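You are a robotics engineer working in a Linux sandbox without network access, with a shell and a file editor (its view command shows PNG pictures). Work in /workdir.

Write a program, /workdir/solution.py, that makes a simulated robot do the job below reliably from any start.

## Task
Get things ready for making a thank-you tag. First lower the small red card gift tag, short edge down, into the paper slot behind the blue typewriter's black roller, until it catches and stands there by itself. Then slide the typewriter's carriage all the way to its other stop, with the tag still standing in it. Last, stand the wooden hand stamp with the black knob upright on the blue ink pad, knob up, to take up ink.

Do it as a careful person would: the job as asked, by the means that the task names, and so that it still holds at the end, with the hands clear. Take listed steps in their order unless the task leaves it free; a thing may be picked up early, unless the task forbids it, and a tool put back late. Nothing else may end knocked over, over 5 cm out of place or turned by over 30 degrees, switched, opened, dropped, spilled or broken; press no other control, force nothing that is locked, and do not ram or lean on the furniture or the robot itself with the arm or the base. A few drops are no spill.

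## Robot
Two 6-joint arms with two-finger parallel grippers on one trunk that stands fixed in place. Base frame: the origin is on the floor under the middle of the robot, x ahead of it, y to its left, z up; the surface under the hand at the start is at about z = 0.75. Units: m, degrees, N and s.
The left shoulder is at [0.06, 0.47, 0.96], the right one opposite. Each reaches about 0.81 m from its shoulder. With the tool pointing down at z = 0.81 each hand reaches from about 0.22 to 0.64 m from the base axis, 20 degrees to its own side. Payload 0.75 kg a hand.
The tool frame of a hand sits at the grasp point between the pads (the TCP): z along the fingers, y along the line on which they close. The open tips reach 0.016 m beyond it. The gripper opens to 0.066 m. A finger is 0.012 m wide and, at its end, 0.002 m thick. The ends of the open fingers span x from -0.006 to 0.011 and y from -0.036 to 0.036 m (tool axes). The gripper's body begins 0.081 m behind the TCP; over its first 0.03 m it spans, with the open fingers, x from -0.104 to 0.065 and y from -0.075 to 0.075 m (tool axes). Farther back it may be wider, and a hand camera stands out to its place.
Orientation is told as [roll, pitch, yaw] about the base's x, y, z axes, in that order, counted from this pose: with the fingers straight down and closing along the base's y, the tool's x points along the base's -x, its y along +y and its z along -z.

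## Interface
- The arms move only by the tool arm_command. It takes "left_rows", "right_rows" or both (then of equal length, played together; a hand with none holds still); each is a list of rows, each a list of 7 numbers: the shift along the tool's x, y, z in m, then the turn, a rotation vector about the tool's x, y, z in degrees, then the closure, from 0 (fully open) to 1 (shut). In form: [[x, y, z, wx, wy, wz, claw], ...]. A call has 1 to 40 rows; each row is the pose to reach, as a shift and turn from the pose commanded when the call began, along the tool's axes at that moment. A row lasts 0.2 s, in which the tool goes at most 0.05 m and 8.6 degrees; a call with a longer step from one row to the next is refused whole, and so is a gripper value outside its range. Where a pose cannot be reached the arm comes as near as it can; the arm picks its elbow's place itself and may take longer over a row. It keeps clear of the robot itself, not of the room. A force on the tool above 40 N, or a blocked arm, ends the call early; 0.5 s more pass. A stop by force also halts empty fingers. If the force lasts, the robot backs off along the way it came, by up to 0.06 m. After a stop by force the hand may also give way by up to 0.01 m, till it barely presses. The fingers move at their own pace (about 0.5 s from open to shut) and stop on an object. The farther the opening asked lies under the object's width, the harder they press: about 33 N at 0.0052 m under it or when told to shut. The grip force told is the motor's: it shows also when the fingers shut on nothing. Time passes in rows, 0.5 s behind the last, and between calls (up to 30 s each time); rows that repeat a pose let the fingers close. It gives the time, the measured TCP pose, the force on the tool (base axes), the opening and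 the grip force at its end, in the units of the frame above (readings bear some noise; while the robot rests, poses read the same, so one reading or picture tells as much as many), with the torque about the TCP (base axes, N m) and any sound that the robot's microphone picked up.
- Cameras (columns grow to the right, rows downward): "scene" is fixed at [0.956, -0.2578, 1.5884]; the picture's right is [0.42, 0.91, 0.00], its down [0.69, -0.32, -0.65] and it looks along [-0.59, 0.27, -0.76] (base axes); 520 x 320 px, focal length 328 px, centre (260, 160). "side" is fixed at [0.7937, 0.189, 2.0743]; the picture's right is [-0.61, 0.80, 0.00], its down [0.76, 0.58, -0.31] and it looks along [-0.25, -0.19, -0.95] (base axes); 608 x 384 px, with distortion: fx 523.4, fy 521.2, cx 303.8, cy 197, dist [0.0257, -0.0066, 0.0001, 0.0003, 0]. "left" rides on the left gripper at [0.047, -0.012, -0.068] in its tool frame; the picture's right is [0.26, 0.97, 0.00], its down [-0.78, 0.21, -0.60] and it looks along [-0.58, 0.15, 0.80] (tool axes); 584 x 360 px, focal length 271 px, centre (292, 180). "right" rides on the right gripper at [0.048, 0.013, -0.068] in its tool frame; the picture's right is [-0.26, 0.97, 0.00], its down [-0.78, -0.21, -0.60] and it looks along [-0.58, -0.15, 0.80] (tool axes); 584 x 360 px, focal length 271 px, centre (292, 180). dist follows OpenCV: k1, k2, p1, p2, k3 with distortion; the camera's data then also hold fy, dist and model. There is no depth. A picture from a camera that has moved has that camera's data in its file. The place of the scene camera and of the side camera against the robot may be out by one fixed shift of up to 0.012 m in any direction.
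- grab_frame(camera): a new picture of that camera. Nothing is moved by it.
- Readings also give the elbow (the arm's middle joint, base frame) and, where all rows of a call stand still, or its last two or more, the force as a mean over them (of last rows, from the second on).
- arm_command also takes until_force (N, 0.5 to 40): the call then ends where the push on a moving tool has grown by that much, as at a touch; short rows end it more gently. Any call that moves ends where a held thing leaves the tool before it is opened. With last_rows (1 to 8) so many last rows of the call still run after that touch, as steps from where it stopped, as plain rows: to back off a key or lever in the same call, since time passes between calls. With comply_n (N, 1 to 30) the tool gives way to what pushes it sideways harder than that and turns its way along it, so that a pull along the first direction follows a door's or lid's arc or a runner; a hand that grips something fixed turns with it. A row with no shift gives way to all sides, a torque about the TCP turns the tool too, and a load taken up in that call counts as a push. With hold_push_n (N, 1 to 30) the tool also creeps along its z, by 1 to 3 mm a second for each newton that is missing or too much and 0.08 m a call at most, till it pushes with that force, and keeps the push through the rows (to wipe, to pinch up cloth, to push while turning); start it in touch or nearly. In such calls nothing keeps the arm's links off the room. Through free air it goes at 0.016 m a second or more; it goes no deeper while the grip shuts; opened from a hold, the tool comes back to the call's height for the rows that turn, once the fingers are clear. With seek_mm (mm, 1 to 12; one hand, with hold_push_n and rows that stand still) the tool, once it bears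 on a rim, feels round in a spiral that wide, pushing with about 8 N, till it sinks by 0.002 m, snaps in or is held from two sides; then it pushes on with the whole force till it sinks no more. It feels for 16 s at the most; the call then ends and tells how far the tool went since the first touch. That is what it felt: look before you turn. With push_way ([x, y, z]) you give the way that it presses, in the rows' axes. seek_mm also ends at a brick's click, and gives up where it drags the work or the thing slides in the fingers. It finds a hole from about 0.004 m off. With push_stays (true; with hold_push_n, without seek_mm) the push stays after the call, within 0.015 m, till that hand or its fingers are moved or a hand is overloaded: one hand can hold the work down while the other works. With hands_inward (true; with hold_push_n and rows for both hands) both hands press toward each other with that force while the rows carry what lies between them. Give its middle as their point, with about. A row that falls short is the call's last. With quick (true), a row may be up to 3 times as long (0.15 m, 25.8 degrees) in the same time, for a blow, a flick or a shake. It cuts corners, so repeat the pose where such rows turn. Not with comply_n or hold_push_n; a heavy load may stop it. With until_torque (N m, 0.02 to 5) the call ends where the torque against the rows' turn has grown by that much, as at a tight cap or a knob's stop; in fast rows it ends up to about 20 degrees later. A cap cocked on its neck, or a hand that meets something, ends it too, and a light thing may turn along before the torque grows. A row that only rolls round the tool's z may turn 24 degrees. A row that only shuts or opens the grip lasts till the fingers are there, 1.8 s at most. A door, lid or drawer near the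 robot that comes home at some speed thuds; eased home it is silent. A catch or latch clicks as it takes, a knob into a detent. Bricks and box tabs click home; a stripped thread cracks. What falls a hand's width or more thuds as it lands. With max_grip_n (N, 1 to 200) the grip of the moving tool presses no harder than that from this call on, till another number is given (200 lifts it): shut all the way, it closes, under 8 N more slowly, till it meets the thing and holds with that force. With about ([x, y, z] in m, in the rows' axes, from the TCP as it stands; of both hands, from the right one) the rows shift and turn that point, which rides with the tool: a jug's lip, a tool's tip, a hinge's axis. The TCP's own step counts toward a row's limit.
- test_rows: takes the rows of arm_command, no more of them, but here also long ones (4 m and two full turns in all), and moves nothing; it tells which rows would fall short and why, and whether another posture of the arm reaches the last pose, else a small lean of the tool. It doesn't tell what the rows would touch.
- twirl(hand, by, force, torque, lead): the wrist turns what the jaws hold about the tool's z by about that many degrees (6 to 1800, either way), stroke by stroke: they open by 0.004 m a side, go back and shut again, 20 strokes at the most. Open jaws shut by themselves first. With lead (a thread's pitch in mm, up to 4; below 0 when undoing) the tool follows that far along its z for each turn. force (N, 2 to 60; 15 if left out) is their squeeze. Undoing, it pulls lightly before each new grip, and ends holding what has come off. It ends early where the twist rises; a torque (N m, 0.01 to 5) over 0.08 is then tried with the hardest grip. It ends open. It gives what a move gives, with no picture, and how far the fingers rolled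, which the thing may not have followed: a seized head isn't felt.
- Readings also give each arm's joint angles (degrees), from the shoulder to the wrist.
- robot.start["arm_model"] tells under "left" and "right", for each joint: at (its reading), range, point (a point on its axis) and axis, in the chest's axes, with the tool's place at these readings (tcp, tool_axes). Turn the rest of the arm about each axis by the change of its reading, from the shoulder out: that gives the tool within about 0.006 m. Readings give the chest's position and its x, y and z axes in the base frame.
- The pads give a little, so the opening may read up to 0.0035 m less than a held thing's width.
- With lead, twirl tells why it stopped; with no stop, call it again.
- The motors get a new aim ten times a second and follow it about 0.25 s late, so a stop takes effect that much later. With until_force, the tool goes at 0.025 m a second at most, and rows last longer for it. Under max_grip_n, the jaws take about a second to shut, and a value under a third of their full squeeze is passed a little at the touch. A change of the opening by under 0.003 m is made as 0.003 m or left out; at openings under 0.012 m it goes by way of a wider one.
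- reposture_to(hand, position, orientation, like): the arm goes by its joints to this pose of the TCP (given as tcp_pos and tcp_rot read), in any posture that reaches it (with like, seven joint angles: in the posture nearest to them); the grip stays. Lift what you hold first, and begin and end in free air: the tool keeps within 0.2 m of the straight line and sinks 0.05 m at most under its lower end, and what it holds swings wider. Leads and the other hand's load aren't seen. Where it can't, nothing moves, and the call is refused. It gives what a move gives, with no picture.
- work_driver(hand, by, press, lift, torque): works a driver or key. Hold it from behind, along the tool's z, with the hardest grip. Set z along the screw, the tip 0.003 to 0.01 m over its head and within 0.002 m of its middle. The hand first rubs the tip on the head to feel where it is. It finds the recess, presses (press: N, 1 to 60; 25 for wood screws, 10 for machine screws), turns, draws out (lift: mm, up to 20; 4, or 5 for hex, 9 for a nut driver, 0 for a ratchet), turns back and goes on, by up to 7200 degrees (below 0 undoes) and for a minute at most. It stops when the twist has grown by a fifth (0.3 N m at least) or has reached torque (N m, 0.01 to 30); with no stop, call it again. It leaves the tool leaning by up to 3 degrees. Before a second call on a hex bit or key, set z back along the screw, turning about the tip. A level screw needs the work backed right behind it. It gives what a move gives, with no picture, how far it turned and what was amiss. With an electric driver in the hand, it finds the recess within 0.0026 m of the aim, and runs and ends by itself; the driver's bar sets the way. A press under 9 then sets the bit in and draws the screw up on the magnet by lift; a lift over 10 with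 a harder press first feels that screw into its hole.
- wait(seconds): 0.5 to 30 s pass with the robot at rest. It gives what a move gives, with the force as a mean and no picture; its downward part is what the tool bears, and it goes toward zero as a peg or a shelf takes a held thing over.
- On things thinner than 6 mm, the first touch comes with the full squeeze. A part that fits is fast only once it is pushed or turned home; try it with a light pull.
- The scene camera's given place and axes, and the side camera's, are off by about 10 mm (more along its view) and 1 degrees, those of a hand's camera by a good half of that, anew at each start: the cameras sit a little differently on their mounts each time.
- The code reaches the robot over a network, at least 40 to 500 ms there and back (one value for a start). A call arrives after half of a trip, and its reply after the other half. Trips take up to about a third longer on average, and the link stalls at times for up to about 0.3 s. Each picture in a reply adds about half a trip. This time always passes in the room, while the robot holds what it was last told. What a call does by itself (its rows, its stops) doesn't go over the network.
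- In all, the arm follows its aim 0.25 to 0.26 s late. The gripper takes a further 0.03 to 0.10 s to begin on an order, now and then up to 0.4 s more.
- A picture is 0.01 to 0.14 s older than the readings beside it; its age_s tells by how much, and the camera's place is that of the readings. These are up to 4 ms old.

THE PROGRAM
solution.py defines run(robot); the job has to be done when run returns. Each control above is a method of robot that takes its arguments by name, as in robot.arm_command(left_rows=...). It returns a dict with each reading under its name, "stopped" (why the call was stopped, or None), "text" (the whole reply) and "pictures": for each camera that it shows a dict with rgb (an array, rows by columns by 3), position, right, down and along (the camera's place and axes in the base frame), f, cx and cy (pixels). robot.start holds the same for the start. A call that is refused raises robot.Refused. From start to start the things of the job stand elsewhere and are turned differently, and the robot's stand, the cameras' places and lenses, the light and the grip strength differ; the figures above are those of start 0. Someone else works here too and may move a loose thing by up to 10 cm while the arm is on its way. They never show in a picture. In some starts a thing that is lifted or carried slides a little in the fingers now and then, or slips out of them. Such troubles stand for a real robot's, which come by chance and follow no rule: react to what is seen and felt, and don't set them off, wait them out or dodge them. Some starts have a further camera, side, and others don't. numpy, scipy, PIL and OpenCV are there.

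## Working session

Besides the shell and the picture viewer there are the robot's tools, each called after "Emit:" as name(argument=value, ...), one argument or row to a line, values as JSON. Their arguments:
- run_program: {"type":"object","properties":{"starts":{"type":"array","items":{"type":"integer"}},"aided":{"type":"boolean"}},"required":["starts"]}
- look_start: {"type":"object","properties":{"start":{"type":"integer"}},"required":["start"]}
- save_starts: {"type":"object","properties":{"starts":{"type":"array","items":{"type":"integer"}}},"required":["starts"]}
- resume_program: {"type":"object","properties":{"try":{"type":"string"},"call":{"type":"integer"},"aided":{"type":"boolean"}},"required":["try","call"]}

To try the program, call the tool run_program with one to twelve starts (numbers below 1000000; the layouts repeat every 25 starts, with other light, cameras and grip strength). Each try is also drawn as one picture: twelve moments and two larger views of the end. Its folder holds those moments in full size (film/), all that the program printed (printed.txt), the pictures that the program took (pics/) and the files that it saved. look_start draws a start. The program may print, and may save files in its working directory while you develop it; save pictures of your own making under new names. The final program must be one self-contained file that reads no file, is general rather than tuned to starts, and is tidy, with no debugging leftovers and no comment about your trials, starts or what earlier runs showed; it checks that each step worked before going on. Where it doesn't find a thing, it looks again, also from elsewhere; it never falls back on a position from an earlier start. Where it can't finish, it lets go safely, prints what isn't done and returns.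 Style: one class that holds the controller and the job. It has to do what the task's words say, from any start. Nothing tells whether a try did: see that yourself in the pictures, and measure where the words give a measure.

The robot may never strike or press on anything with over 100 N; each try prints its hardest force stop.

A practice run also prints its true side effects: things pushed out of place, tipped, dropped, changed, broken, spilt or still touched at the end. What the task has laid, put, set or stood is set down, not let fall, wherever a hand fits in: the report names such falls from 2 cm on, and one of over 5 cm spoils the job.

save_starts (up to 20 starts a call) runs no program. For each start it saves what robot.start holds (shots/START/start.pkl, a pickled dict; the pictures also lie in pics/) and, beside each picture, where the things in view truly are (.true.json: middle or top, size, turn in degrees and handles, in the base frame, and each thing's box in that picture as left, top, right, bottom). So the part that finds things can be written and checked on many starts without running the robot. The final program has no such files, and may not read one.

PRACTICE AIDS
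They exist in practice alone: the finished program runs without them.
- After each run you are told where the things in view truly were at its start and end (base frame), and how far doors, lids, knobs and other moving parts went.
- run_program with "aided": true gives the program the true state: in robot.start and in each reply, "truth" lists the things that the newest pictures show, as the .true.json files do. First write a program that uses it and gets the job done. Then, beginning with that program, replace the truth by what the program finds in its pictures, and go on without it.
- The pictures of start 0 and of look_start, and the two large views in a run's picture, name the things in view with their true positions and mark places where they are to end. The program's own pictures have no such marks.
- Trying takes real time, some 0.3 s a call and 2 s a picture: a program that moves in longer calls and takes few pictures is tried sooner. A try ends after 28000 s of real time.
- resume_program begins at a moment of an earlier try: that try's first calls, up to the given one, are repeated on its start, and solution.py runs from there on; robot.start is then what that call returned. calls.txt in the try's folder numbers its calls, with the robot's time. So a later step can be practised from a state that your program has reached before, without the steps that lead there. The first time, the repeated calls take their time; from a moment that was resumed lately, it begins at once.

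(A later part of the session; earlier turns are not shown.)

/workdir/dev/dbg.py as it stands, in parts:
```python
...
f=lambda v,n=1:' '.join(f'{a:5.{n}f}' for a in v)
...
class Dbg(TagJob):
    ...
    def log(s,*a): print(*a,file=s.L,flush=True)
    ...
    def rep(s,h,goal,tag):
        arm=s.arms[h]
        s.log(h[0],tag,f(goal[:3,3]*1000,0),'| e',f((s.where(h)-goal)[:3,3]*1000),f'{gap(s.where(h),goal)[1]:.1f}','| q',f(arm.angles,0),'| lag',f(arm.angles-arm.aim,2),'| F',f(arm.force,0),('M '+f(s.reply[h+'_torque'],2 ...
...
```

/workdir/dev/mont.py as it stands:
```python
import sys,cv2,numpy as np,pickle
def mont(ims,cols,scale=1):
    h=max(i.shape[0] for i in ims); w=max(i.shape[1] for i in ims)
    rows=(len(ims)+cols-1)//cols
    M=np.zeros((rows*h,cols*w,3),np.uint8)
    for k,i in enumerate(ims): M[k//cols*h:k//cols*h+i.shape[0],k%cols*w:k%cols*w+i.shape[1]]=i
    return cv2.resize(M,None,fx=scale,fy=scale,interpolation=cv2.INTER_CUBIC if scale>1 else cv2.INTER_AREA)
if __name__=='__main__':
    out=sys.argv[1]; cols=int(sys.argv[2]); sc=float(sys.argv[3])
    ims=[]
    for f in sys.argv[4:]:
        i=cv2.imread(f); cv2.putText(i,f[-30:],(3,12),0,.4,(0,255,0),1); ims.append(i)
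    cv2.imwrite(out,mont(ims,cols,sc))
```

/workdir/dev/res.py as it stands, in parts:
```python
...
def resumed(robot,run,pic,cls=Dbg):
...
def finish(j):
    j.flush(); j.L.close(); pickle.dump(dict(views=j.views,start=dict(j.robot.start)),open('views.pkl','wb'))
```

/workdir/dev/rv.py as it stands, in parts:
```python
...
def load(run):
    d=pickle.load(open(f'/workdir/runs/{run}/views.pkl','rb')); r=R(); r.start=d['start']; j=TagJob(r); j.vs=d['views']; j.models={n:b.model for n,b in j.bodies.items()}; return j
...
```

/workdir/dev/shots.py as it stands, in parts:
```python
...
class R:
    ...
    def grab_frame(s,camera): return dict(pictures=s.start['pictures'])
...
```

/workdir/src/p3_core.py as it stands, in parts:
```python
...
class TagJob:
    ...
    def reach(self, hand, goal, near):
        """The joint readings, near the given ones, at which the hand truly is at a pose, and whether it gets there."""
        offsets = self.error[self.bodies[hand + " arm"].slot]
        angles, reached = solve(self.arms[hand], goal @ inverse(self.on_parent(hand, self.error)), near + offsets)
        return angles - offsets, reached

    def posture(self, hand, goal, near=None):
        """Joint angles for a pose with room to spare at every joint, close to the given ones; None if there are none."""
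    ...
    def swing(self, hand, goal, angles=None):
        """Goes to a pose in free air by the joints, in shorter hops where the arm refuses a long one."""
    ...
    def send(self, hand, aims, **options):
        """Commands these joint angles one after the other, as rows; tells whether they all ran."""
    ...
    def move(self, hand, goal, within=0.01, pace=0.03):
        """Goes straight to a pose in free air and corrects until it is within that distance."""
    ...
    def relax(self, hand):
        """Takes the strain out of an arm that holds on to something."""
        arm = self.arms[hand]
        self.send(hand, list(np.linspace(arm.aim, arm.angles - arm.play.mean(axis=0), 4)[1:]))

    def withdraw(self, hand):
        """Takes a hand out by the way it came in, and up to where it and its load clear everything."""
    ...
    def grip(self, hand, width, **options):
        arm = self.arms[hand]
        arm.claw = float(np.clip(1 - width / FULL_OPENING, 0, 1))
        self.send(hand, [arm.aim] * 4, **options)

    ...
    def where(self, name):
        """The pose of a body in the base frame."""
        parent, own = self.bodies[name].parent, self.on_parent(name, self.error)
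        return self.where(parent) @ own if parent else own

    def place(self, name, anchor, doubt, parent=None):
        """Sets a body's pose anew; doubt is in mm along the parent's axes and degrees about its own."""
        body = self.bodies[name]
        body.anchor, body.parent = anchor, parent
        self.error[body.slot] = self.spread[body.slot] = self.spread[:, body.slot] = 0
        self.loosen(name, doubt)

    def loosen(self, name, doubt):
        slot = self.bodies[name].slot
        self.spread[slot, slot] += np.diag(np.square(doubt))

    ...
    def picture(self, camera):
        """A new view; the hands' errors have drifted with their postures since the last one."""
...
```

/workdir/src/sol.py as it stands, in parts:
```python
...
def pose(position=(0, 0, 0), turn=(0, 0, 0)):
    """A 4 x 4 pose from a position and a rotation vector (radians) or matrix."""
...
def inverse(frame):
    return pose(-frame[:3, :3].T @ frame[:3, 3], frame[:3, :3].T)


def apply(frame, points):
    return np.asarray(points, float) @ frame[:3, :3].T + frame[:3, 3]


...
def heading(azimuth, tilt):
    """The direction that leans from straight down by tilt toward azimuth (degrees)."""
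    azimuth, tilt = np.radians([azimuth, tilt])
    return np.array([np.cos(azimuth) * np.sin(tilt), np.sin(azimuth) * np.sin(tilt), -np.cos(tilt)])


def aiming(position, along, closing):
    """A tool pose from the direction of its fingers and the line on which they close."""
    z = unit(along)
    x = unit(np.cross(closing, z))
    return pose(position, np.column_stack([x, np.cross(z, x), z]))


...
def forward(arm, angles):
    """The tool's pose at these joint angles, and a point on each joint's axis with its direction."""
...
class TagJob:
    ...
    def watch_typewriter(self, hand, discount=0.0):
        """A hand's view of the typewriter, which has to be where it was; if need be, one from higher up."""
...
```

```bash
cd /workdir && cat dev/x_roll2.py dev/res.py dev/dbg.py dev/wrap_dbg.py; cat runs/033_start50/log.txt | tail -60
```

```text
from res import *
class X(Dbg):
    def haul2(self, hand, goal, force):
        arm = self.arms[hand]
        angles = self.reach(hand, goal, arm.angles)[0]
        tool, points, axes = forward(arm, angles)
        way = np.clip((angles - arm.angles) / 1.0, -1, 1); way[[1,2]] = 0
        play = arm.play.mean(axis=0) + way * (arm.play[0] - arm.play[1]) / 2
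        aim = angles - play + JOINT_GIVE * (np.cross(axes, tool[:3, 3] - points) @ force)
        rows = int(gap(forward(arm, arm.aim)[0], forward(arm, aim)[0])[0] / 0.005) + 2
        r = self.send(hand, [*np.linspace(arm.aim, aim, rows + 1)[1:], aim, aim]); self.rep(hand,goal,'haul'); return r
    def push_carriage(self):
        frame = None
        def knob(back, up, travel):
            fingers = heading(81, 43)
            grasp = aiming((0,0,0), fingers, np.cross(fingers, (0, 1, 0)))
            return self.where("typewriter") @ pose(np.add(ROLLER_END, (0, travel - back, up)), (0, roll * (0.5 - travel / TRAVEL), 0)) @ grasp
        arm = self.arms["right"]
        roll = 0
        points = forward(arm, self.posture("right", knob(0, 0, TRAVEL / 2)))[1]
        out, lever = points[4] - points[1], points[4] - knob(0, 0, TRAVEL / 2)[:3, 3]
        roll = TRAVEL * out[1] / (out @ np.cross((0, 1, 0), lever))
        self.log('ROLL', np.degrees(roll), [f(self.posture("right", knob(0,0,t))) for t in (0,.045,.09)])
        first = self.travel()
        self.swing("right", knob(0.04, 0.15, first))
        self.grip("right", 0.045)
        self.watch_typewriter("right")
        self.move("right", knob(0.015, 0.04, self.travel()), 0.004)
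        self.watch_typewriter("right", 0.2)
        first = self.travel()
        arm.way_in = knob(0.02, 0.05, first)
        self.move("right", knob(0, 0, first), 0.003, 0.015)
        self.grip("right", 0, max_grip_n=20)
        start, along = self.where("right"), self.where("typewriter")[:3, 1]
        travel = first; force = 12
        def truth():
            r=self.robot.grab_frame(camera='scene')
            self.log('   TRUE',[(t['name'][-8:],t.get('top',t.get('centre')),t.get('yaw'),t.get('tilt'),t.get('now')) for t in r['truth'] if 'typewriter' in t['name']],'w',arm.width,self.reply['right_grasp_force'])
        truth()
        for k in range(10):
            moved = self.haul2("right", knob(0,0,first+min(0.02,0.004*(k+1))), 2.4*(k+1) * along); truth()
            if not moved: break
        for k in range(0):
            aim = min(travel + 0.02, TRAVEL + 0.004)
            moved = self.haul2("right", knob(0,0,aim), force * along)
            last, travel = travel, first + (self.where("right") - start)[:3, 3] @ along
            self.log('   force',force,'aim',round(aim*1000,1),'travel',round(travel*1000,1))
            if travel > TRAVEL-0.003 and travel-last<0.001: break
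            force = np.clip(force + (400 * (aim - travel) if aim < TRAVEL else 2), 8, 32)
        return
        self.grip("right", 0.036, max_grip_n=200)
        self.place("carriage", pose((0, min(travel, TRAVEL), 0)), (0.5, 4, 0.7, 0, 0, 0), "typewriter")
        self.loosen("typewriter", (2, 2, 0, 0, 0, 0.5))
        arm.way_in = pose((0, -0.02, 0.05)) @ self.where("right")
        self.withdraw("right")
        self.watch_typewriter("right")
def go(robot,run,pic):
    j=resumed(robot,run,pic,X)
    try: j.push_carriage()
    except Exception as e: traceback.print_exc()
    finally: finish(j)
    print(''.join(l[:200].rstrip()+'\n' for l in open('log.txt') if not l.startswith(('PIC','   fit','   TEXT'))))
import sys,pickle; sys.path.insert(0,'/workdir/dev')
from dbg import *
def resumed(robot,run,pic,cls=Dbg):
    d=pickle.load(open(f'/workdir/runs/{run}/views.pkl','rb')); now=robot.start
    class P:
        start=d['start']; Refused=robot.Refused
        def __getattr__(s,k): return getattr(robot,k)
    j=cls(P()); models={n:b.model for n,b in j.bodies.items()}
    j.believe(d['views'][pic-1]['beliefs'])
    for k,m in models.items():
        if m is not None: j.bodies[k].model=m
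    j.note(now)
    for h,a in j.arms.items():
        a.aim=a.seen_at=a.angles; a.claw=1.0 if a.width<0.028 else float(np.clip(1-a.width/0.066,0,1))
    return j
def finish(j):
    j.flush(); j.L.close(); pickle.dump(dict(views=j.views,start=dict(j.robot.start)),open('views.pkl','wb'))
import sys,pickle,traceback; sys.path.insert(0,'/workdir/src')
import sol; from sol import *
f=lambda v,n=1:' '.join(f'{a:5.{n}f}' for a in v)
def draw(v,lines,g=0.75):
    im=(255*(v.rgb[...,::-1]/255)**g).astype(np.uint8); im=cv2.resize(im,None,fx=2,fy=2,interpolation=cv2.INTER_CUBIC)
    for px,c in lines:
        for p in px: cv2.circle(im,tuple(int(round(a*8)) for a in (p+.5)*2-.5),9,c,-1,cv2.LINE_AA,3)
    return im
class Dbg(TagJob):
    def __init__(s,robot):
        s.L=open('log.txt','w'); s.n=0; s.depth=0; s.views=[]; s.cur=None
        super().__init__(robot)
    def log(s,*a): print(*a,file=s.L,flush=True)
    def note(s,r):
        super().note(r)
        t=r.get('text','')
        extra=[l for l in t.split('\n') if l and not l.startswith(('time','left_','right_','chest','truth','left joints','right joints','stops so far'))]
        if extra and s.n: s.log('   TEXT',extra[:4])
    def flush(s):
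        if s.cur is not None:
            v,lines=s.cur; im=draw(v,list(lines.values())); cv2.putText(im,f'{s.n} {v.eye}',(4,24),0,.8,(0,255,0),2); cv2.imwrite(f'v{s.n:02d}.jpg',im); s.cur=None
    def picture(s,c):
        s.flush(); v=super().picture(c); s.n+=1; s.cur=(v,{}); s.log(f'PIC {s.n} {c}',*[x.name for x in traceback.extract_stack()[-6:-1] if x.name not in ('w','persist','run','<genexpr>','picture','watch_typewriter','check_hold','insert_tag','ink_stamp','slide_carriage','take_stamp_early')][-2:])
        s.views.append(dict(cam=c,rgb=v.rgb.astype(np.uint8),f=v.f,centre=v.centre,stated=v.stated,beliefs=s.beliefs(),widths={h:a.width for h,a in s.arms.items()},angles={h:a.angles for h,a in s.arms.items()}))
        return v
    def rel(s,name):
        b=s.bodies[name]; W=s.where(name); out=f'{f(W[:3,3]*1000)} rot {f(Rotation.from_matrix(W[:3,:3]).as_euler("xyz",degrees=True))}' if name!='tag' or b.parent is None else ''
        if name in HANDS: out='eye '+f(s.error[s.bodies[name+' eye'].slot])
        if name=='carriage': out=f'travel {(inverse(s.where("typewriter"))@W)[1,3]*1000:.1f}'
        if name in('tag','stamp') and b.parent and s.known(name): out+=' err '+f(s.error[b.slot])
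        if name=='tag' and b.parent and s.known('carriage'):
            T=inverse(s.where('carriage'))@W; out+=' | foot '+f(apply(T,[0.05,0,0])*1000)+' tilt '+f(np.degrees([T[0,0],T[1,0],T[0,1]]))
        return out
    def said(s,kind,view,name,sh):
        h=view.eye.split()[0]; b=s.bodies[h+' arm' if h in HANDS else view.eye]
        s.log(f'   {kind} {name:10s} {sh:.2f}',s.rel(name) if s.known(name) else '','| q',f(s.error[b.slot]),'| h',f(s.error[s.bodies[h].slot]) if h in HANDS else '')
        if s.known(name) and s.cur is not None and view is s.cur[0]: s.cur[1][name]=(s.outline_of(view,name).pixels,(0,255,0) if sh else (255,0,255))
    def fit(s,view,name,*a,**k):
        sh=super().fit(view,name,*a,**k)
        if not s.depth: s.said('fit ',view,name,sh)
        return sh
    def refit(s,view,name,*a,**k):
        s.depth+=1; sh=super().refit(view,name,*a,**k); s.depth-=1; s.said('refi',view,name,sh); return sh
    def haul(s,h,goal,*a,**k):
        r=super().haul(h,goal,*a,**k); s.rep(h,goal,'haul'); return r
    def find(s,view,name,*a,**k):
        s.depth+=1; sh=super().find(view,name,*a,**k); s.depth-=1; s.said('find',view,name,sh); return sh
    def rep(s,h,goal,tag):
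        arm=s.arms[h]
        s.log(h[0],tag,f(goal[:3,3]*1000,0),'| e',f((s.where(h)-goal)[:3,3]*1000),f'{gap(s.where(h),goal)[1]:.1f}','| q',f(arm.angles,0),'| lag',f(arm.angles-arm.aim,2),'| F',f(arm.force,0),('M '+f(s.reply[h+'_torque'],2)) if tag=='haul' else '',f"t {s.reply['time']:.0f}",(s.reply['stopped'] or '')[:70])
    def glide(s,h,goal,*a,**k):
        r=super().glide(h,goal,*a,**k); s.rep(h,goal,'glide'); return r
    def swing(s,h,goal,*a,**k):
        r=super().swing(h,goal,*a,**k); s.rep(h,goal if goal is not None else s.where(h),'swing'); return r
    def plan_grasp(s,t):
        b=super().plan_grasp(t); T=s.where('stamp')@b[1] if b[1] is not None else None
        s.log('PLAN',t,round(b[0],1),T is not None and (round(np.degrees(np.arccos(min(1,-T[2,2])))*-np.sign(T[2,0])),f(b[2],0))); return b
    def regroup(s,a):
        s.log('REGROUP',repr(getattr(s,'last',''))); return super().regroup(a)
    def persist(s,step):
        def w():
            try: return step()
            except Exception as e: s.last=e; s.log('TROUBLE',repr(e),[x.name for x in traceback.extract_tb(e.__traceback__)][1:]); print(f'[{step.__name__} pic {s.n}]',end=' '); raise
        s.log('STEP',step.__name__); return super().persist(w)
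    def relax(s,h):
        w=s.where(h); r=super().relax(h); s.rep(h,w,'relax'); return r
    def grip(s,h,w,**k):
        r=super().grip(h,w,**k); s.log(h[0],'grip',w,s.arms[h].width,s.reply[h+'_grasp_force'],'F',f(s.arms[h].force,0),s.reply['stopped'] or ''); return r
def run(robot):
    j=Dbg(robot)
    try: j.run()
    except Exception as e: traceback.print_exc(file=j.L); print('FAILED',repr(e),[x.name for x in traceback.extract_tb(e.__traceback__)][2:])
    finally:
        j.flush(); j.L.close(); pickle.dump(dict(views=j.views,start={k:v for k,v in robot.start.items()}),open('views.pkl','wb'))
import sys; sys.path.insert(0,'/workdir/dev')
from dbg import run
ROLL 13.905961749383254 [' 15.8  34.2  90.7  52.3  52.6  73.3', ' 21.8  34.1  91.3  55.6  43.4  70.6', ' 27.7  35.0  90.4  58.7  34.5  67.9']
r swing   513  -247  1006 | e  -1.2   0.3  -2.8 0.7 | q    11    21    82    43    71    88 | lag  0.17  0.15  0.11 -0.40  0.07 -0.25 | F     4     0     6  t 121 
r grip 0.045 0.0454 0.0 F     3     1     2 
PIC 1 right go push_carriage
   fit  typewriter 0.98 536.8 -52.1 751.4 rot  -0.0   0.0  -0.5 | q  -0.2   0.3  -0.5  -0.2   1.1   0.7 | h   1.4   0.0   1.1   0.2   0.5  -0.0
   fit  carriage   0.81 travel 0.2 | q  -0.2   0.3  -0.5  -0.2   1.1   0.7 | h   0.4   0.3   1.2   0.2   0.6   0.1
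r glide   513  -222   896 | e  -2.2   0.2  -0.0 0.3 | q    14    29    91    49    57    77 | lag -0.07 -0.19  0.15 -0.49  0.25  0.23 | F     3     0     6  t 128 
PIC 2 right go push_carriage
   fit  typewriter 0.96 537.3 -52.0 751.4 rot  -0.1  -0.0  -0.5 | q  -0.2   0.4  -0.7  -0.3   1.2   0.7 | h   0.6   0.1   1.8   0.2   0.7  -0.0
   fit  carriage   0.81 travel 0.3 | q  -0.2   0.4  -0.6  -0.3   1.2   0.7 | h  -0.2  -0.0   1.5   0.2   1.0   0.0
r glide   514  -207   856 | e   0.3  -0.1  -0.9 0.3 | q    16    34    91    51    52    74 | lag -0.06 -0.10  1.18 -0.43 -0.17  0.24 | F   -13    -5     4  t 133 
r grip 0 0.0257 20.4 F   -17    -6     4 
   TRUE [('per slot', [0.536, -0.05, 0.833], -90.0, None, None), ('carriage', [0.519, -0.048, 0.846], None, None, 0.0003), ('pewriter', [0.415, -0.05, 0.796], -90.0, 0, None)] w 0.0257 20.4
r haul   514  -203   856 | e   0.0  -3.4  -1.5 0.5 | q    16    34    90    51    52    74 | lag -0.78  1.17  0.46 -0.82  0.36  0.20 | F   -11    -9    -1 M -0.01 -0.20 -0.36 t 137 
   TRUE [('per slot', [0.536, -0.05, 0.833], -90.0, None, None), ('carriage', [0.519, -0.048, 0.846], None, None, 0.0003), ('pewriter', [0.415, -0.05, 0.796], -90.0, 0, None)] w 0.0257 19.5
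r haul   514  -199   856 | e   0.5  -6.5  -1.7 0.7 | q    16    34    90    51    52    73 | lag -1.66  1.24  0.37 -1.22  0.92 -0.17 | F     3   -13     7 M  0.02  0.40  0.53 t 139 
   TRUE [('per slot', [0.536, -0.05, 0.833], -90.0, None, None), ('carriage', [0.519, -0.048, 0.846], None, None, 0.0003), ('pewriter', [0.415, -0.05, 0.796], -90.0, 0, None)] w 0.0258 20.1
r haul   514  -195   856 | e   0.3  -9.5  -2.1 0.9 | q    17    34    91    51    51    73 | lag -2.40  1.20  0.47 -1.68  1.19 -0.06 | F     2   -19     9 M  0.08  0.45  0.47 t 141 
   TRUE [('per slot', [0.536, -0.05, 0.833], -90.0, None, None), ('carriage', [0.519, -0.048, 0.846], None, None, 0.0005), ('pewriter', [0.415, -0.05, 0.796], -90.0, 0, None)] w 0.0257 19.3
r haul   514  -191   856 | e   0.5  -7.1  -2.2 0.9 | q    17    34    91    52    50    74 | lag -2.50  1.27  0.35 -1.80  0.87  0.31 | F     4   -18     8 M -0.12  0.39  0.41 t 143 
   TRUE [('per slot', [0.536, -0.043, 0.833], -90.0, None, None), ('carriage', [0.519, -0.041, 0.846], None, None, 0.0065), ('pewriter', [0.415, -0.05, 0.796], -90.0, 0, None)] w 0.0257 19.9
r haul   514  -187   856 | e   0.1  -6.9  -2.1 1.0 | q    18    34    91    52    49    74 | lag -2.87  1.20  0.45 -1.96  0.79  0.56 | F     4   -19     7 M -0.23  0.47  0.45 t 145 
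   TRUE [('per slot', [0.536, -0.039, 0.833], -90.0, None, None), ('carriage', [0.519, -0.037, 0.846], None, None, 0.0108), ('pewriter', [0.415, -0.05, 0.796], -90.0, 0, None)] w 0.0257 20.0
r haul   514  -187   856 | e  -0.2  -6.2  -2.2 0.8 | q    18    34    91    52    49    73 | lag -3.13  1.14  0.63 -1.89  0.49  0.41 | F    -3   -22     4 M  0.08  0.23  0.13 t 147 
   TRUE [('per slot', [0.536, -0.038, 0.833], -90.0, None, None), ('carriage', [0.519, -0.036, 0.846], None, None, 0.0116), ('pewriter', [0.415, -0.05, 0.796], -90.0, 0, None)] w 0.0257 19.7
r haul   514  -187   856 | e   0.2  -5.5  -2.1 0.9 | q    18    34    91    52    49    74 | lag -3.46  1.23  0.47 -2.03  0.42  0.53 | F    -8   -25     2 M  0.30  0.30  0.05 t 149 
   TRUE [('per slot', [0.536, -0.038, 0.833], -90.0, None, None), ('carriage', [0.519, -0.036, 0.846], None, None, 0.0121), ('pewriter', [0.415, -0.05, 0.796], -90.0, 0, None)] w 0.0257 20.4
r haul   514  -187   856 | e  -0.1  -3.2  -2.1 0.9 | q    19    34    91    52    49    74 | lag -3.50  1.20  0.48 -2.26 -0.05  0.78 | F    -6   -24     1 M -0.12 -0.20 -0.38 t 151 
   TRUE [('per slot', [0.536, -0.036, 0.833], -90.0, None, None), ('carriage', [0.519, -0.034, 0.846], None, None, 0.0144), ('pewriter', [0.415, -0.05, 0.796], -90.0, 0, None)] w 0.0257 19.7
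r haul   514  -187   856 | e  -0.1  -2.9  -2.0 0.9 | q    19    34    91    52    49    74 | lag -3.83  1.21  0.47 -2.35 -0.17  0.88 | F     1   -25     2 M -0.05  0.45  0.31 t 153 
   TRUE [('per slot', [0.536, -0.035, 0.833], -90.0, None, None), ('carriage', [0.519, -0.033, 0.846], None, None, 0.0146), ('pewriter', [0.415, -0.05, 0.796], -90.0, 0, None)] w 0.0257 20.1
r haul   514  -187   856 | e  -0.2  -2.7  -2.0 0.9 | q    19    34    91    52    49    74 | lag -4.21  1.21  0.50 -2.42 -0.24  0.90 | F     3   -24     2 M -0.13  0.47  0.31 t 154 
   TRUE [('per slot', [0.536, -0.035, 0.833], -90.0, None, None), ('carriage', [0.519, -0.033, 0.846], None, None, 0.0148), ('pewriter', [0.415, -0.05, 0.796], -90.0, 0, None)] w 0.0257 19.9
```

```bash
cd /workdir && ls runs | tail -15; for r in 031_start50 032_start50; do echo == $r; grep -v '^PIC\|   fit' runs/$r/log.txt | cut -c1-330 | head -24; done; python3 - <<'E'
import json,glob
t=json.load(open(glob.glob('/workdir/shots/0/*scene*.true.json')[0]))
for x in (t if isinstance(t,list) else t.get('things',t)): print(x)
E
```

```text
029_start39
029_start40
030_start36
030_start39
030_start40
030_start49
030_start50
030_start51
030_start52
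030_start53
030_start54
030_start55
031_start50
032_start50
033_start50
== 031_start50
ROLL 13.905961749383254 [' 15.8  34.2  90.7  52.3  52.6  73.3', ' 21.8  34.1  91.3  55.6  43.4  70.6', ' 27.7  35.0  90.4  58.7  34.5  67.9']
r swing   513  -247  1006 | e  -1.0   0.1  -3.4 0.9 | q    11    21    82    43    71    88 | lag  0.20  0.25 -0.01 -0.61  0.13 -0.23 | F     5     0     6  t 121 
r grip 0.045 0.0454 0.0 F     2     0     2 
r glide   513  -222   896 | e  -1.8  -0.5  -0.7 0.3 | q    14    29    91    49    57    77 | lag -0.19 -0.08  0.16 -0.35  0.26 -0.17 | F     3     0     6  t 127 
r glide   514  -207   856 | e  -0.5   0.1  -0.5 0.4 | q    16    34    91    52    52    74 | lag -0.13 -0.06  1.18 -0.33  0.10  0.30 | F   -15    -5     4  t 132 
r grip 0 0.0258 20.3 F   -19    -6     4 
   TEXT ['stopped in row 10 (right hand): the force on the tool passed its limit at 40 N (the readings are from after the stop); the commanded pose is now the measured one']
r haul   514  -187   856 | e -11.1   5.6 -11.0 3.0 | q    20    35    91    52    50    73 | lag  0.00  0.00  0.00  0.00  0.00  0.00 | F     4    17   -11 M -0.44 -0.29 -0.13 t 137 stopped in row 10 (right hand): the force on the tool passed its limit
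   force 12 aim 20.3 travel 24.1
r haul   514  -164   856 | e  -0.0 -11.6 -10.4 2.1 | q    21    35    91    53    45    71 | lag -1.44  0.00  0.00  0.00  0.00  0.00 | F     5    -7   -15 M -0.29  0.32  0.81 t 140 
   force 10.500978433117035 aim 44.1 travel 30.7
r haul   514  -157   856 | e   8.2  -7.0  -5.5 1.7 | q    22    35    91    55    41    71 | lag -3.65  1.84  0.35 -0.90 -1.22  0.26 | F     5   -14   -28 M -0.62 -0.32  0.32 t 144 
   force 15.847051969864285 aim 50.7 travel 42.0
r haul   514  -146   856 | e  13.9  -9.4  -1.2 2.4 | q    23    35    90    56    39    71 | lag -4.62  1.66 -0.09 -1.14 -1.56  0.59 | F    13   -17   -27 M -0.28  0.25  0.72 t 146 
   force 19.33756615592428 aim 62.0 travel 50.9
r haul   514  -137   856 | e  16.7 -13.3   1.7 2.6 | q    24    35    90    56    37    71 | lag -5.92  1.47 -0.27 -1.71 -1.29  1.13 | F     7   -26   -26 M -0.10  0.32  0.55 t 148 
   force 23.758041613873253 aim 70.9 travel 56.0
   TEXT ['stopped in row 7 (right hand): the force on the tool passed its limit at 40 N (the readings are from after the stop); the commanded pose is now the measured one']
r haul   515  -132   856 | e  18.9 -21.1  -8.6 2.8 | q    24    36    90    56    36    70 | lag  0.00  0.00  0.00  0.00  0.00  0.00 | F     6     0    -9 M -0.08  0.27  0.37 t 150 stopped in row 7 (right hand): the force on the tool passed its limit 
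   force 29.731981353230026 aim 76.0 travel 53.3
   TEXT ['stopped in row 18 (right hand): the force on the tool passed its limit at 40 N (the readings are from after the stop); the commanded pose is now the measured one']
r haul   514  -134   856 | e  17.1 -18.0  -8.6 2.4 | q    24    36    90    56    37    70 | lag  0.00  0.00  0.00  0.00  0.00  0.00 | F    -0     1    -1 M -0.15  0.11  0.27 t 154 stopped in row 18 (right hand): the force on the tool passed its limit
   force 32.0 aim 73.3 travel 53.7
   TEXT ['stopped in row 21 (right hand): the arm was blocked; the commanded pose is now the measured one']
== 032_start50
ROLL 13.905961749383254 [' 15.8  34.2  90.7  52.3  52.6  73.3', ' 21.8  34.1  91.3  55.6  43.4  70.6', ' 27.7  35.0  90.4  58.7  34.5  67.9']
r swing   513  -247  1006 | e  -1.3   0.4  -2.2 1.0 | q    11    21    82    43    71    88 | lag  0.27  0.21 -0.24 -0.79  0.38  0.04 | F     4     0     6  t 121 
r grip 0.045 0.0454 0.1 F    -6    -1    -3 
r glide   513  -222   896 | e  -1.9  -0.2  -0.0 0.3 | q    14    29    91    49    57    77 | lag -0.10 -0.19  0.14 -0.55  0.21  0.38 | F     3     0     6  t 127 
r glide   514  -207   856 | e  -0.6   0.6  -1.2 0.3 | q    16    34    90    51    52    74 | lag -0.01  0.01  1.05 -0.53  0.09  0.06 | F   -15    -5     4  t 130 
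r grip 0 0.0257 20.6 F   -11    -6     5 Traceback (most recent call last):
  File "<stdin>", line 2, in <module>
IndexError: list index out of range
```

```bash
cd /workdir && cat dev/x_roll.py | head -70; cat dev/hauls.py; ls dev
```

```text
from res import *
class X(Dbg):
    def haul2(self, hand, goal, force):
        arm = self.arms[hand]
        angles = self.reach(hand, goal, arm.angles)[0]
        tool, points, axes = forward(arm, angles)
        way = np.clip((angles - arm.angles) / 1.0, -1, 1); way[[1,2]] = 0
        play = arm.play.mean(axis=0) + way * (arm.play[0] - arm.play[1]) / 2
        aim = angles - play + JOINT_GIVE * (np.cross(axes, tool[:3, 3] - points) @ force)
        rows = int(gap(forward(arm, arm.aim)[0], forward(arm, aim)[0])[0] / 0.005) + 2
        r = self.send(hand, [*np.linspace(arm.aim, aim, rows + 1)[1:], aim, aim]); self.rep(hand,goal,'haul'); return r
    def push_carriage(self):
        frame = None
        def knob(back, up, travel):
            fingers = heading(81, 43)
            grasp = aiming((0,0,0), fingers, np.cross(fingers, (0, 1, 0)))
            return self.where("typewriter") @ pose(np.add(ROLLER_END, (0, travel - back, up)), (0, roll * (0.5 - travel / TRAVEL), 0)) @ grasp
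        arm = self.arms["right"]
        roll = 0
        points = forward(arm, self.posture("right", knob(0, 0, TRAVEL / 2)))[1]
        out, lever = points[4] - points[1], points[4] - knob(0, 0, TRAVEL / 2)[:3, 3]
        roll = TRAVEL * out[1] / (out @ np.cross((0, 1, 0), lever))
        self.log('ROLL', np.degrees(roll), [f(self.posture("right", knob(0,0,t))) for t in (0,.045,.09)])
        first = self.travel()
        self.swing("right", knob(0.04, 0.15, first))
        self.grip("right", 0.045)
        self.watch_typewriter("right")
        self.move("right", knob(0.015, 0.04, self.travel()), 0.004)
        self.watch_typewriter("right", 0.2)
        first = self.travel()
        arm.way_in = knob(0.02, 0.05, first)
        self.move("right", knob(0, 0, first), 0.003, 0.015)
        self.grip("right", 0, max_grip_n=20)
        start, along = self.where("right"), self.where("typewriter")[:3, 1]
        travel = first; force = 12
        for k in range(12):
            aim = min(travel + 0.02, TRAVEL + 0.004)
            moved = self.haul2("right", knob(0,0,aim), force * along)
            last, travel = travel, first + (self.where("right") - start)[:3, 3] @ along
            self.log('   force',force,'aim',round(aim*1000,1),'travel',round(travel*1000,1))
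            if travel > TRAVEL-0.003 and travel-last<0.001: break
            force = np.clip(force + (400 * (aim - travel) if aim < TRAVEL else 2), 8, 32)
        self.relax("right")
        self.grip("right", 0.036, max_grip_n=200)
        self.place("carriage", pose((0, min(travel, TRAVEL), 0)), (0.5, 4, 0.7, 0, 0, 0), "typewriter")
        self.loosen("typewriter", (2, 2, 0, 0, 0, 0.5))
        arm.way_in = pose((0, -0.02, 0.05)) @ self.where("right")
        self.withdraw("right")
        self.watch_typewriter("right")
def go(robot,run,pic):
    j=resumed(robot,run,pic,X)
    try: j.push_carriage()
    except Exception as e: traceback.print_exc()
    finally: finish(j)
    print(''.join(l[:200].rstrip()+'\n' for l in open('log.txt') if not l.startswith(('PIC','   fit','   TEXT'))))
import sys,glob,re
rows=[]
for run in sorted(sum([glob.glob('/workdir/runs/'+p+'*') for p in sys.argv[1:]],[])):
    try: L=open(run+'/log.txt').read().split('\n')
    except: continue
    s=int(run.split('start')[1]); out=[]
    for l in L:
        if l.startswith('r haul'):
            p=l.split('|'); e=p[1].split()[1:4]; F=p[4].split()[1:4]; lag=p[3].split()[1]
            out.append(('STOP' if 'stopped' in l else f'{F[0]},{F[1]},{F[2]}')+f'({float(e[1]):.0f})')
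    if out: rows.append((s%25,s,run.split('/')[-1][:3],' '.join(out[:7])))
for r in sorted(rows): print(*r)
__pycache__
base.py
bench.pkl
cal.py
col.pkl
dbg.py
fing.pkl
fitfing.py
fric.py
hauls.py
kin.py
ld.py
lines.pkl
mdl.py
mkbench.py
mklines.py
mont.py
plot.py
res.py
rv.py
shots.py
showl.py
slot.py
smfit.py
stats.py
sub.py
t1.py
t2.py
t3.py
t4.py
t_36.py
t_bias.py
t_cal.py
t_col.py
t_f2.py
t_f3.py
t_find.py
t_fing.py
t_k2.py
t_k3.py
t_knob.py
t_lock.py
t_maps.py
t_plan.py
t_push.py
t_sh.py
t_wood.py
t_wood2.py
tab.py
tab2.py
tw.pkl
twfit.py
twm.py
vis.py
wrap_dbg.py
wrap_keep.py
x_roll.py
x_roll2.py
zoom.py
```

```bash
cd /workdir && cat > dev/x_tip.py <<'E'
from res import *
TIP=(0.0053,0,0.016); END=(-0.022,-0.162,0.1)
class X(Dbg):
    TRUTH=True
    def haul2(self, hand, goal, force):
        arm = self.arms[hand]
        angles = self.reach(hand, goal, arm.angles)[0]
        tool, points, axes = forward(arm, angles)
        way = np.clip((angles - arm.angles) / 0.5, -1, 1); way[[1,2]] = 0
        play = arm.play.mean(axis=0) + way * (arm.play[0] - arm.play[1]) / 2
        aim = angles - play + JOINT_GIVE * (np.cross(axes, apply(tool,TIP) - points) @ force)
        rows = int(gap(forward(arm, arm.aim)[0], forward(arm, aim)[0])[0] / 0.004) + 2
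        r = self.send(hand, [*np.linspace(arm.aim, aim, rows + 1)[1:], aim]); self.rep(hand,goal,'haul'); return r
    def push_carriage(self):
        def knob(travel, up=0):
            fingers = heading(81, 43)
            tool = aiming((0,0,0), fingers, np.cross(fingers, (0, 1, 0))) @ inverse(pose(TIP))
            return self.where("typewriter") @ pose(np.add(END, (0, travel, up)), (0, roll * (0.5 - travel / TRAVEL), 0)) @ tool
        arm = self.arms["right"]
        roll = 0
        points = forward(arm, self.posture("right", knob(TRAVEL / 2)))[1]
        out, lever = points[4] - points[1], points[4] - apply(knob(TRAVEL / 2),TIP)
        roll = TRAVEL * out[1] / (out @ np.cross((0, 1, 0), lever))
        self.log('ROLL', np.degrees(roll), [f(self.posture("right", knob(t))) for t in (0,.045,.09)])
        self.swing("right", knob(self.travel()-0.02, 0.14))
        self.grip("right", 0)
        self.watch_typewriter("right")
        self.move("right", knob(self.travel()-0.012, 0.03), 0.004)
        self.watch_typewriter("right", 0.2)
        travel = self.travel()
        self.move("right", knob(travel-0.008), 0.003, 0.015)
        self.picture("right")
        along = self.where("typewriter")[:3, 1]
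        def truth():
            r=self.robot.grab_frame(camera='scene')
            self.log('   TRUE',[(t['name'][-8:],t.get('top',t.get('centre')),t.get('yaw'),t.get('now')) for t in r['truth'] if 'typewriter' in t['name']][1:])
        force, stalls = 4, 0
        for k in range(30):
            aim = min(travel + 0.008, TRAVEL + 0.006)
            moved = self.haul2("right", knob(aim), force * along)
            tip = apply(inverse(self.where("typewriter")) @ self.where("right"), TIP) - END
            last, travel = travel, tip[1]
            self.log('   force',round(force,1),'aim',round(aim*1000,1),'tip',f(tip*1000))
            if self.TRUTH: truth()
            stalls = stalls + 1 if travel - last < 0.001 else 0
            if stalls >= (3 if travel > TRAVEL - 0.004 else 10): break
            force = np.clip(force + 400 * (aim - travel - 0.001), 4, 32)
        self.picture("right")
        self.relax("right")
        self.place("carriage", pose((0, min(travel, TRAVEL), 0)), (0.5, 4, 0.7, 0, 0, 0), "typewriter")
        self.loosen("typewriter", (2, 2, 0, 0, 0, 0.5))
        arm.way_in = pose((0, -0.02, 0.03)) @ self.where("right")
        self.withdraw("right")
        self.watch_typewriter("right")
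def go(robot,run,pic):
    j=resumed(robot,run,pic,X)
    try: j.push_carriage()
    except Exception as e: traceback.print_exc()
    finally: finish(j)
E
cat > solution.py <<'E'
import sys; sys.path.insert(0,'/workdir/dev')
import x_tip
def run(robot): x_tip.go(robot,'030_start50',31)
E
```

```text
(no output)
```

Emit:
resume_program(
  try="030_start50",
  call=66,
  aided=true,
)

```text
start 50: the program ran to its end; ended at 158 s after 32 calls; force stops 0; side effects: typewriter carriage was not taken as far as it goes; picture: runs/034_start50/film.png
truly, at the start (base frame, m): gift tag middle [0.58, -0.33, 0.819], turned -90.0 degrees; typewriter paper slot top [0.536, -0.05, 0.833], turned -90.0 degrees; typewriter carriage middle [0.519, -0.048, 0.846], slid to 0.0 (shut 0.0, open 0.09); thanks stamp middle [0.274, 0.17, 0.784], turned 156.0 degrees; blue ink pad middle [0.665, 0.217, 0.757], turned 18.0 degrees; digit 8 key middle [0.378, -0.095, 0.819], slid to -0.0 (shut 0.0, open 0.009); digit 9 key middle [0.378, -0.117, 0.819], slid to -0.0 (shut 0.0, open 0.009); digit 7 key middle [0.378, -0.072, 0.819], slid to -0.0 (shut 0.0, open 0.009); letter i key middle [0.357, -0.106, 0.81], slid to -0.0 (shut 0.0, open 0.009); digit 0 key middle [0.378, -0.14, 0.819], slid to -0.0 (shut 0.0, open 0.009); letter u key middle [0.357, -0.084, 0.81], slid to -0.0 (shut 0.0, open 0.009); letter o key middle [0.357, -0.129, 0.81], slid to -0.0 (shut 0.0, open 0.009); digit 6 key middle [0.378, -0.05, 0.819], slid to -0.0 (shut 0.0, open 0.009); letter y key middle [0.357, -0.061, 0.81], slid to -0.0 (shut 0.0, open 0.009); letter p key middle [0.357, -0.151, 0.81], slid to -0.0 (shut 0.0, open 0.009); letter j key middle [0.336, -0.095, 0.801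], slid to -0.0 (shut 0.0, open 0.009)
truly, at the end (base frame, m): gift tag middle [0.534, -0.053, 0.883], turned -90.0 degrees; typewriter paper slot top [0.536, -0.048, 0.833], turned -90.0 degrees; typewriter carriage middle [0.519, -0.046, 0.846], slid to 0.0021 (shut 0.0, open 0.09); thanks stamp middle [0.274, 0.17, 0.784], turned 156.0 degrees; blue ink pad middle [0.665, 0.217, 0.757], turned 18.0 degrees; gum arabic pot middle [0.58, -0.33, 0.784], turned -90.0 degrees; digit 0 key middle [0.378, -0.14, 0.819], slid to -0.0 (shut 0.0, open 0.009); digit 1 key middle [0.378, 0.063, 0.819], slid to -0.0 (shut 0.0, open 0.009); letter q key middle [0.357, 0.051, 0.81], slid to -0.0 (shut 0.0, open 0.009); letter a key middle [0.336, 0.04, 0.801], slid to -0.0 (shut 0.0, open 0.009); digit 9 key middle [0.378, -0.117, 0.819], slid to -0.0 (shut 0.0, open 0.009); digit 2 key middle [0.378, 0.04, 0.819], slid to -0.0 (shut 0.0, open 0.009); letter p key middle [0.357, -0.151, 0.81], slid to -0.0 (shut 0.0, open 0.009); letter z key middle [0.315, 0.029, 0.792], slid to -0.0 (shut 0.0, open 0.009); letter w key middle [0.357, 0.029, 0.81], slid to -0.0 (shut 0.0, open 0.009); letter s key middle [0.336, 0.018, 0.801], slid to -0.0 (shut 0.0, open 0.009)
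truly, parts that move: typewriter carriage slides from 0 (shut) to 90 (open) mm: 0 at the start, 0 to 2.1 on the way, 2.1 at the end; digit 8 key slides from 0 (shut) to 9 (open) mm: -0 at the start, -0 to -0 on the way, -0 at the end; digit 9 key slides from 0 (shut) to 9 (open) mm: -0 at the start, -0 to -0 on the way, -0 at the end; digit 7 key slides from 0 (shut) to 9 (open) mm: -0 at the start, -0 to -0 on the way, -0 at the end; letter i key slides from 0 (shut) to 9 (open) mm: -0 at the start, -0 to -0 on the way, -0 at the end; digit 0 key slides from 0 (shut) to 9 (open) mm: -0 at the start, -0 to -0 on the way, -0 at the end; letter u key slides from 0 (shut) to 9 (open) mm: -0 at the start, -0 to -0 on the way, -0 at the end; letter o key slides from 0 (shut) to 9 (open) mm: -0 at the start, -0 to -0 on the way, -0 at the end
```

```bash
cd /workdir && cut -c1-230 runs/034_start50/log.txt; python3 dev/mont.py /tmp/m.jpg 2 0.6 runs/034_start50/v0[2345].jpg
```

```text
ROLL 11.604430606902046 [' 13.5  32.4  93.0  52.5  52.9  70.3', ' 19.4  32.3  93.7  55.8  44.7  68.4', ' 25.4  33.1  92.8  58.8  36.6  66.6']
r swing   513  -248  1000 | e  -1.0  -0.3  -2.0 0.8 | q    11    22    82    43    72    88 | lag  0.02  0.26 -0.14 -0.27  0.45 -0.51 | F     2    -0     6  t 121 
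r grip 0 0.0 24.0 F    -6    -1     1 
PIC 1 right go push_carriage
   fit  typewriter 0.97 536.8 -52.1 751.4 rot  -0.1   0.0  -0.5 | q  -0.2   0.3  -0.5  -0.2   1.1   0.7 | h   1.2  -0.4   1.6   0.2   0.5  -0.0
   fit  carriage   0.82 travel 0.3 | q  -0.2   0.3  -0.5  -0.2   1.1   0.7 | h   0.2  -0.2   0.9   0.2   0.7   0.1
r glide   513  -240   890 | e  -1.6  -0.1  -0.1 0.4 | q    12    29    92    49    58    75 | lag -0.04 -0.20  0.07 -0.75  0.11  0.56 | F     4     0     5  t 127 
PIC 2 right go push_carriage
   fit  typewriter 0.85 536.9 -51.9 751.4 rot  -0.1   0.0  -0.5 | q  -0.2   0.3  -0.5  -0.2   1.1   0.7 | h   0.0  -0.0   1.2   0.0   0.7   0.1
   fit  carriage   0.80 travel 0.3 | q  -0.2   0.4  -0.6  -0.2   1.1   0.7 | h  -0.4   0.1   1.4   0.1   0.8   0.1
r glide   513  -236   860 | e  -0.4   0.0  -1.3 0.4 | q    13    33    92    51    55    72 | lag -0.10  0.16 -0.25 -0.77  0.45  0.65 | F     3    -0     6  t 133 
PIC 3 right go push_carriage
r haul   513  -220   860 | e   5.5  -8.4  -3.2 0.7 | q    14    33    93    52    51    70 | lag -1.80  1.61  0.04 -1.17  0.21  0.20 | F     6   -10    -1 M  0.09  0.19  0.14 t 136 
   force 4 aim 8.3 tip   5.7  -0.1  -3.3
   TRUE [('carriage', [0.519, -0.048, 0.846], None, 0.0003), ('pewriter', [0.415, -0.05, 0.796], -90.0, None)]
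r haul   513  -220   860 | e   4.4  -8.1  -4.6 0.8 | q    14    33    93    52    51    70 | lag -2.18  1.61  0.29 -1.23 -0.49 -0.36 | F    13   -11    -1 M -0.16  0.21  0.24 t 138 
   force 7.0 aim 7.9 tip   4.6  -0.2  -4.8
   TRUE [('carriage', [0.519, -0.048, 0.846], None, 0.0004), ('pewriter', [0.415, -0.05, 0.796], -90.0, None)]
r haul   513  -220   860 | e   2.9  -7.5  -4.7 0.7 | q    14    33    93    52    51    70 | lag -2.60  1.57  0.45 -1.37 -0.51 -0.27 | F     1   -16    -3 M -0.02 -0.12 -0.21 t 140 
   force 9.8 aim 7.8 tip   3.0   0.3  -4.8
   TRUE [('carriage', [0.519, -0.048, 0.846], None, 0.0004), ('pewriter', [0.415, -0.05, 0.796], -90.0, None)]
r haul   513  -220   860 | e   2.8  -7.9  -4.6 0.6 | q    14    33    93    52    52    70 | lag -3.11  1.59  0.42 -1.52 -0.21 -0.19 | F     7   -18    -2 M  0.02  0.12 -0.02 t 142 
   force 12.4 aim 8.3 tip   2.9   0.4  -4.7
   TRUE [('carriage', [0.519, -0.047, 0.846], None, 0.0005), ('pewriter', [0.415, -0.05, 0.796], -90.0, None)]
r haul   513  -220   860 | e   3.6  -8.0  -4.8 0.9 | q    14    33    93    52    51    70 | lag -3.52  1.51  0.57 -1.69 -0.72 -0.18 | F    10   -19    -2 M  0.10  0.27  0.20 t 144 
   force 15.2 aim 8.4 tip   3.8   0.3  -5.0
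   TRUE [('carriage', [0.519, -0.047, 0.846], None, 0.0006), ('pewriter', [0.415, -0.05, 0.796], -90.0, None)]
r haul   513  -220   860 | e   0.7  -7.6  -5.0 1.0 | q    14    33    93    52    52    71 | lag -3.96  1.55  0.50 -2.21 -0.33  0.30 | F    -4   -24    -2 M -0.02 -0.08 -0.29 t 145 
   force 18.0 aim 8.3 tip   0.8   0.6  -5.2
   TRUE [('carriage', [0.519, -0.047, 0.846], None, 0.0007), ('pewriter', [0.415, -0.05, 0.796], -90.0, None)]
r haul   513  -220   860 | e   1.7  -7.9  -4.9 0.9 | q    14    33    93    51    52    71 | lag -4.41  1.57  0.40 -2.49  0.02  0.34 | F     2   -26    -1 M -0.06  0.25  0.31 t 147 
   force 20.7 aim 8.6 tip   1.8   0.6  -5.2
   TRUE [('carriage', [0.519, -0.047, 0.846], None, 0.0008), ('pewriter', [0.415, -0.05, 0.796], -90.0, None)]
r haul   513  -220   860 | e   1.7  -7.5  -4.7 0.9 | q    14    33    93    51    51    71 | lag -4.83  1.50  0.51 -2.53 -0.37  0.31 | F    -9   -31    -2 M -0.14 -0.23 -0.22 t 149 
   force 23.5 aim 8.6 tip   1.8   1.0  -5.0
   TRUE [('carriage', [0.519, -0.047, 0.846], None, 0.0012), ('pewriter', [0.415, -0.05, 0.796], -90.0, None)]
r haul   513  -219   860 | e   2.3  -7.3  -4.1 0.8 | q    14    33    93    52    51    71 | lag -5.30  1.51  0.45 -2.50 -0.49  0.35 | F    -5   -32    -2 M -0.18 -0.20 -0.22 t 151 
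   force 26.1 aim 9.0 tip   2.5   1.6  -4.3
   TRUE [('carriage', [0.519, -0.046, 0.846], None, 0.0017), ('pewriter', [0.415, -0.05, 0.796], -90.0, None)]
r haul   513  -219   860 | e   2.4  -7.6  -3.9 0.7 | q    14    33    93    52    51    70 | lag -5.80  1.54  0.38 -2.62 -0.35 -0.01 | F     8   -31    -1 M -0.28  0.15  0.34 t 152 
   force 28.7 aim 9.6 tip   2.5   1.9  -4.1
   TRUE [('carriage', [0.519, -0.046, 0.846], None, 0.002), ('pewriter', [0.415, -0.05, 0.796], -90.0, None)]
PIC 4 right go push_carriage
r relax   515  -226   856 | e  -0.1  -0.5  -0.0 0.2 | q    14    33    93    51    52    70 | lag  0.01  1.10  0.33 -0.50  0.19  0.14 | F   -12    -3    -1  t 154 
r glide   515  -247   886 | e  -1.6  -0.3  -5.3 0.6 | q    12    29    93    49    56    72 | lag  0.22  2.60  0.01  0.06 -0.32 -0.31 | F    16     5    -6  t 156 
r glide   514  -247  1000 | e   1.6  -1.2  -1.5 0.3 | q    12    21    83    42    69    87 | lag  0.14  2.63  0.80 -0.25 -0.42 -0.23 | F     2     0    -9  t 157 
PIC 5 right go push_carriage
   fit  typewriter 0.89 537.5 -51.8 751.4 rot  -0.1   0.1  -0.5 | q  -0.2   0.4  -0.6  -0.2   1.1   0.7 | h  -0.2  -0.0   1.3   0.2   0.8   0.1
   fit  carriage   0.80 travel 2.8 | q  -0.2   0.4  -0.6  -0.2   1.1   0.7 | h  -0.1   0.0   1.1   0.2   0.8   0.2
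```

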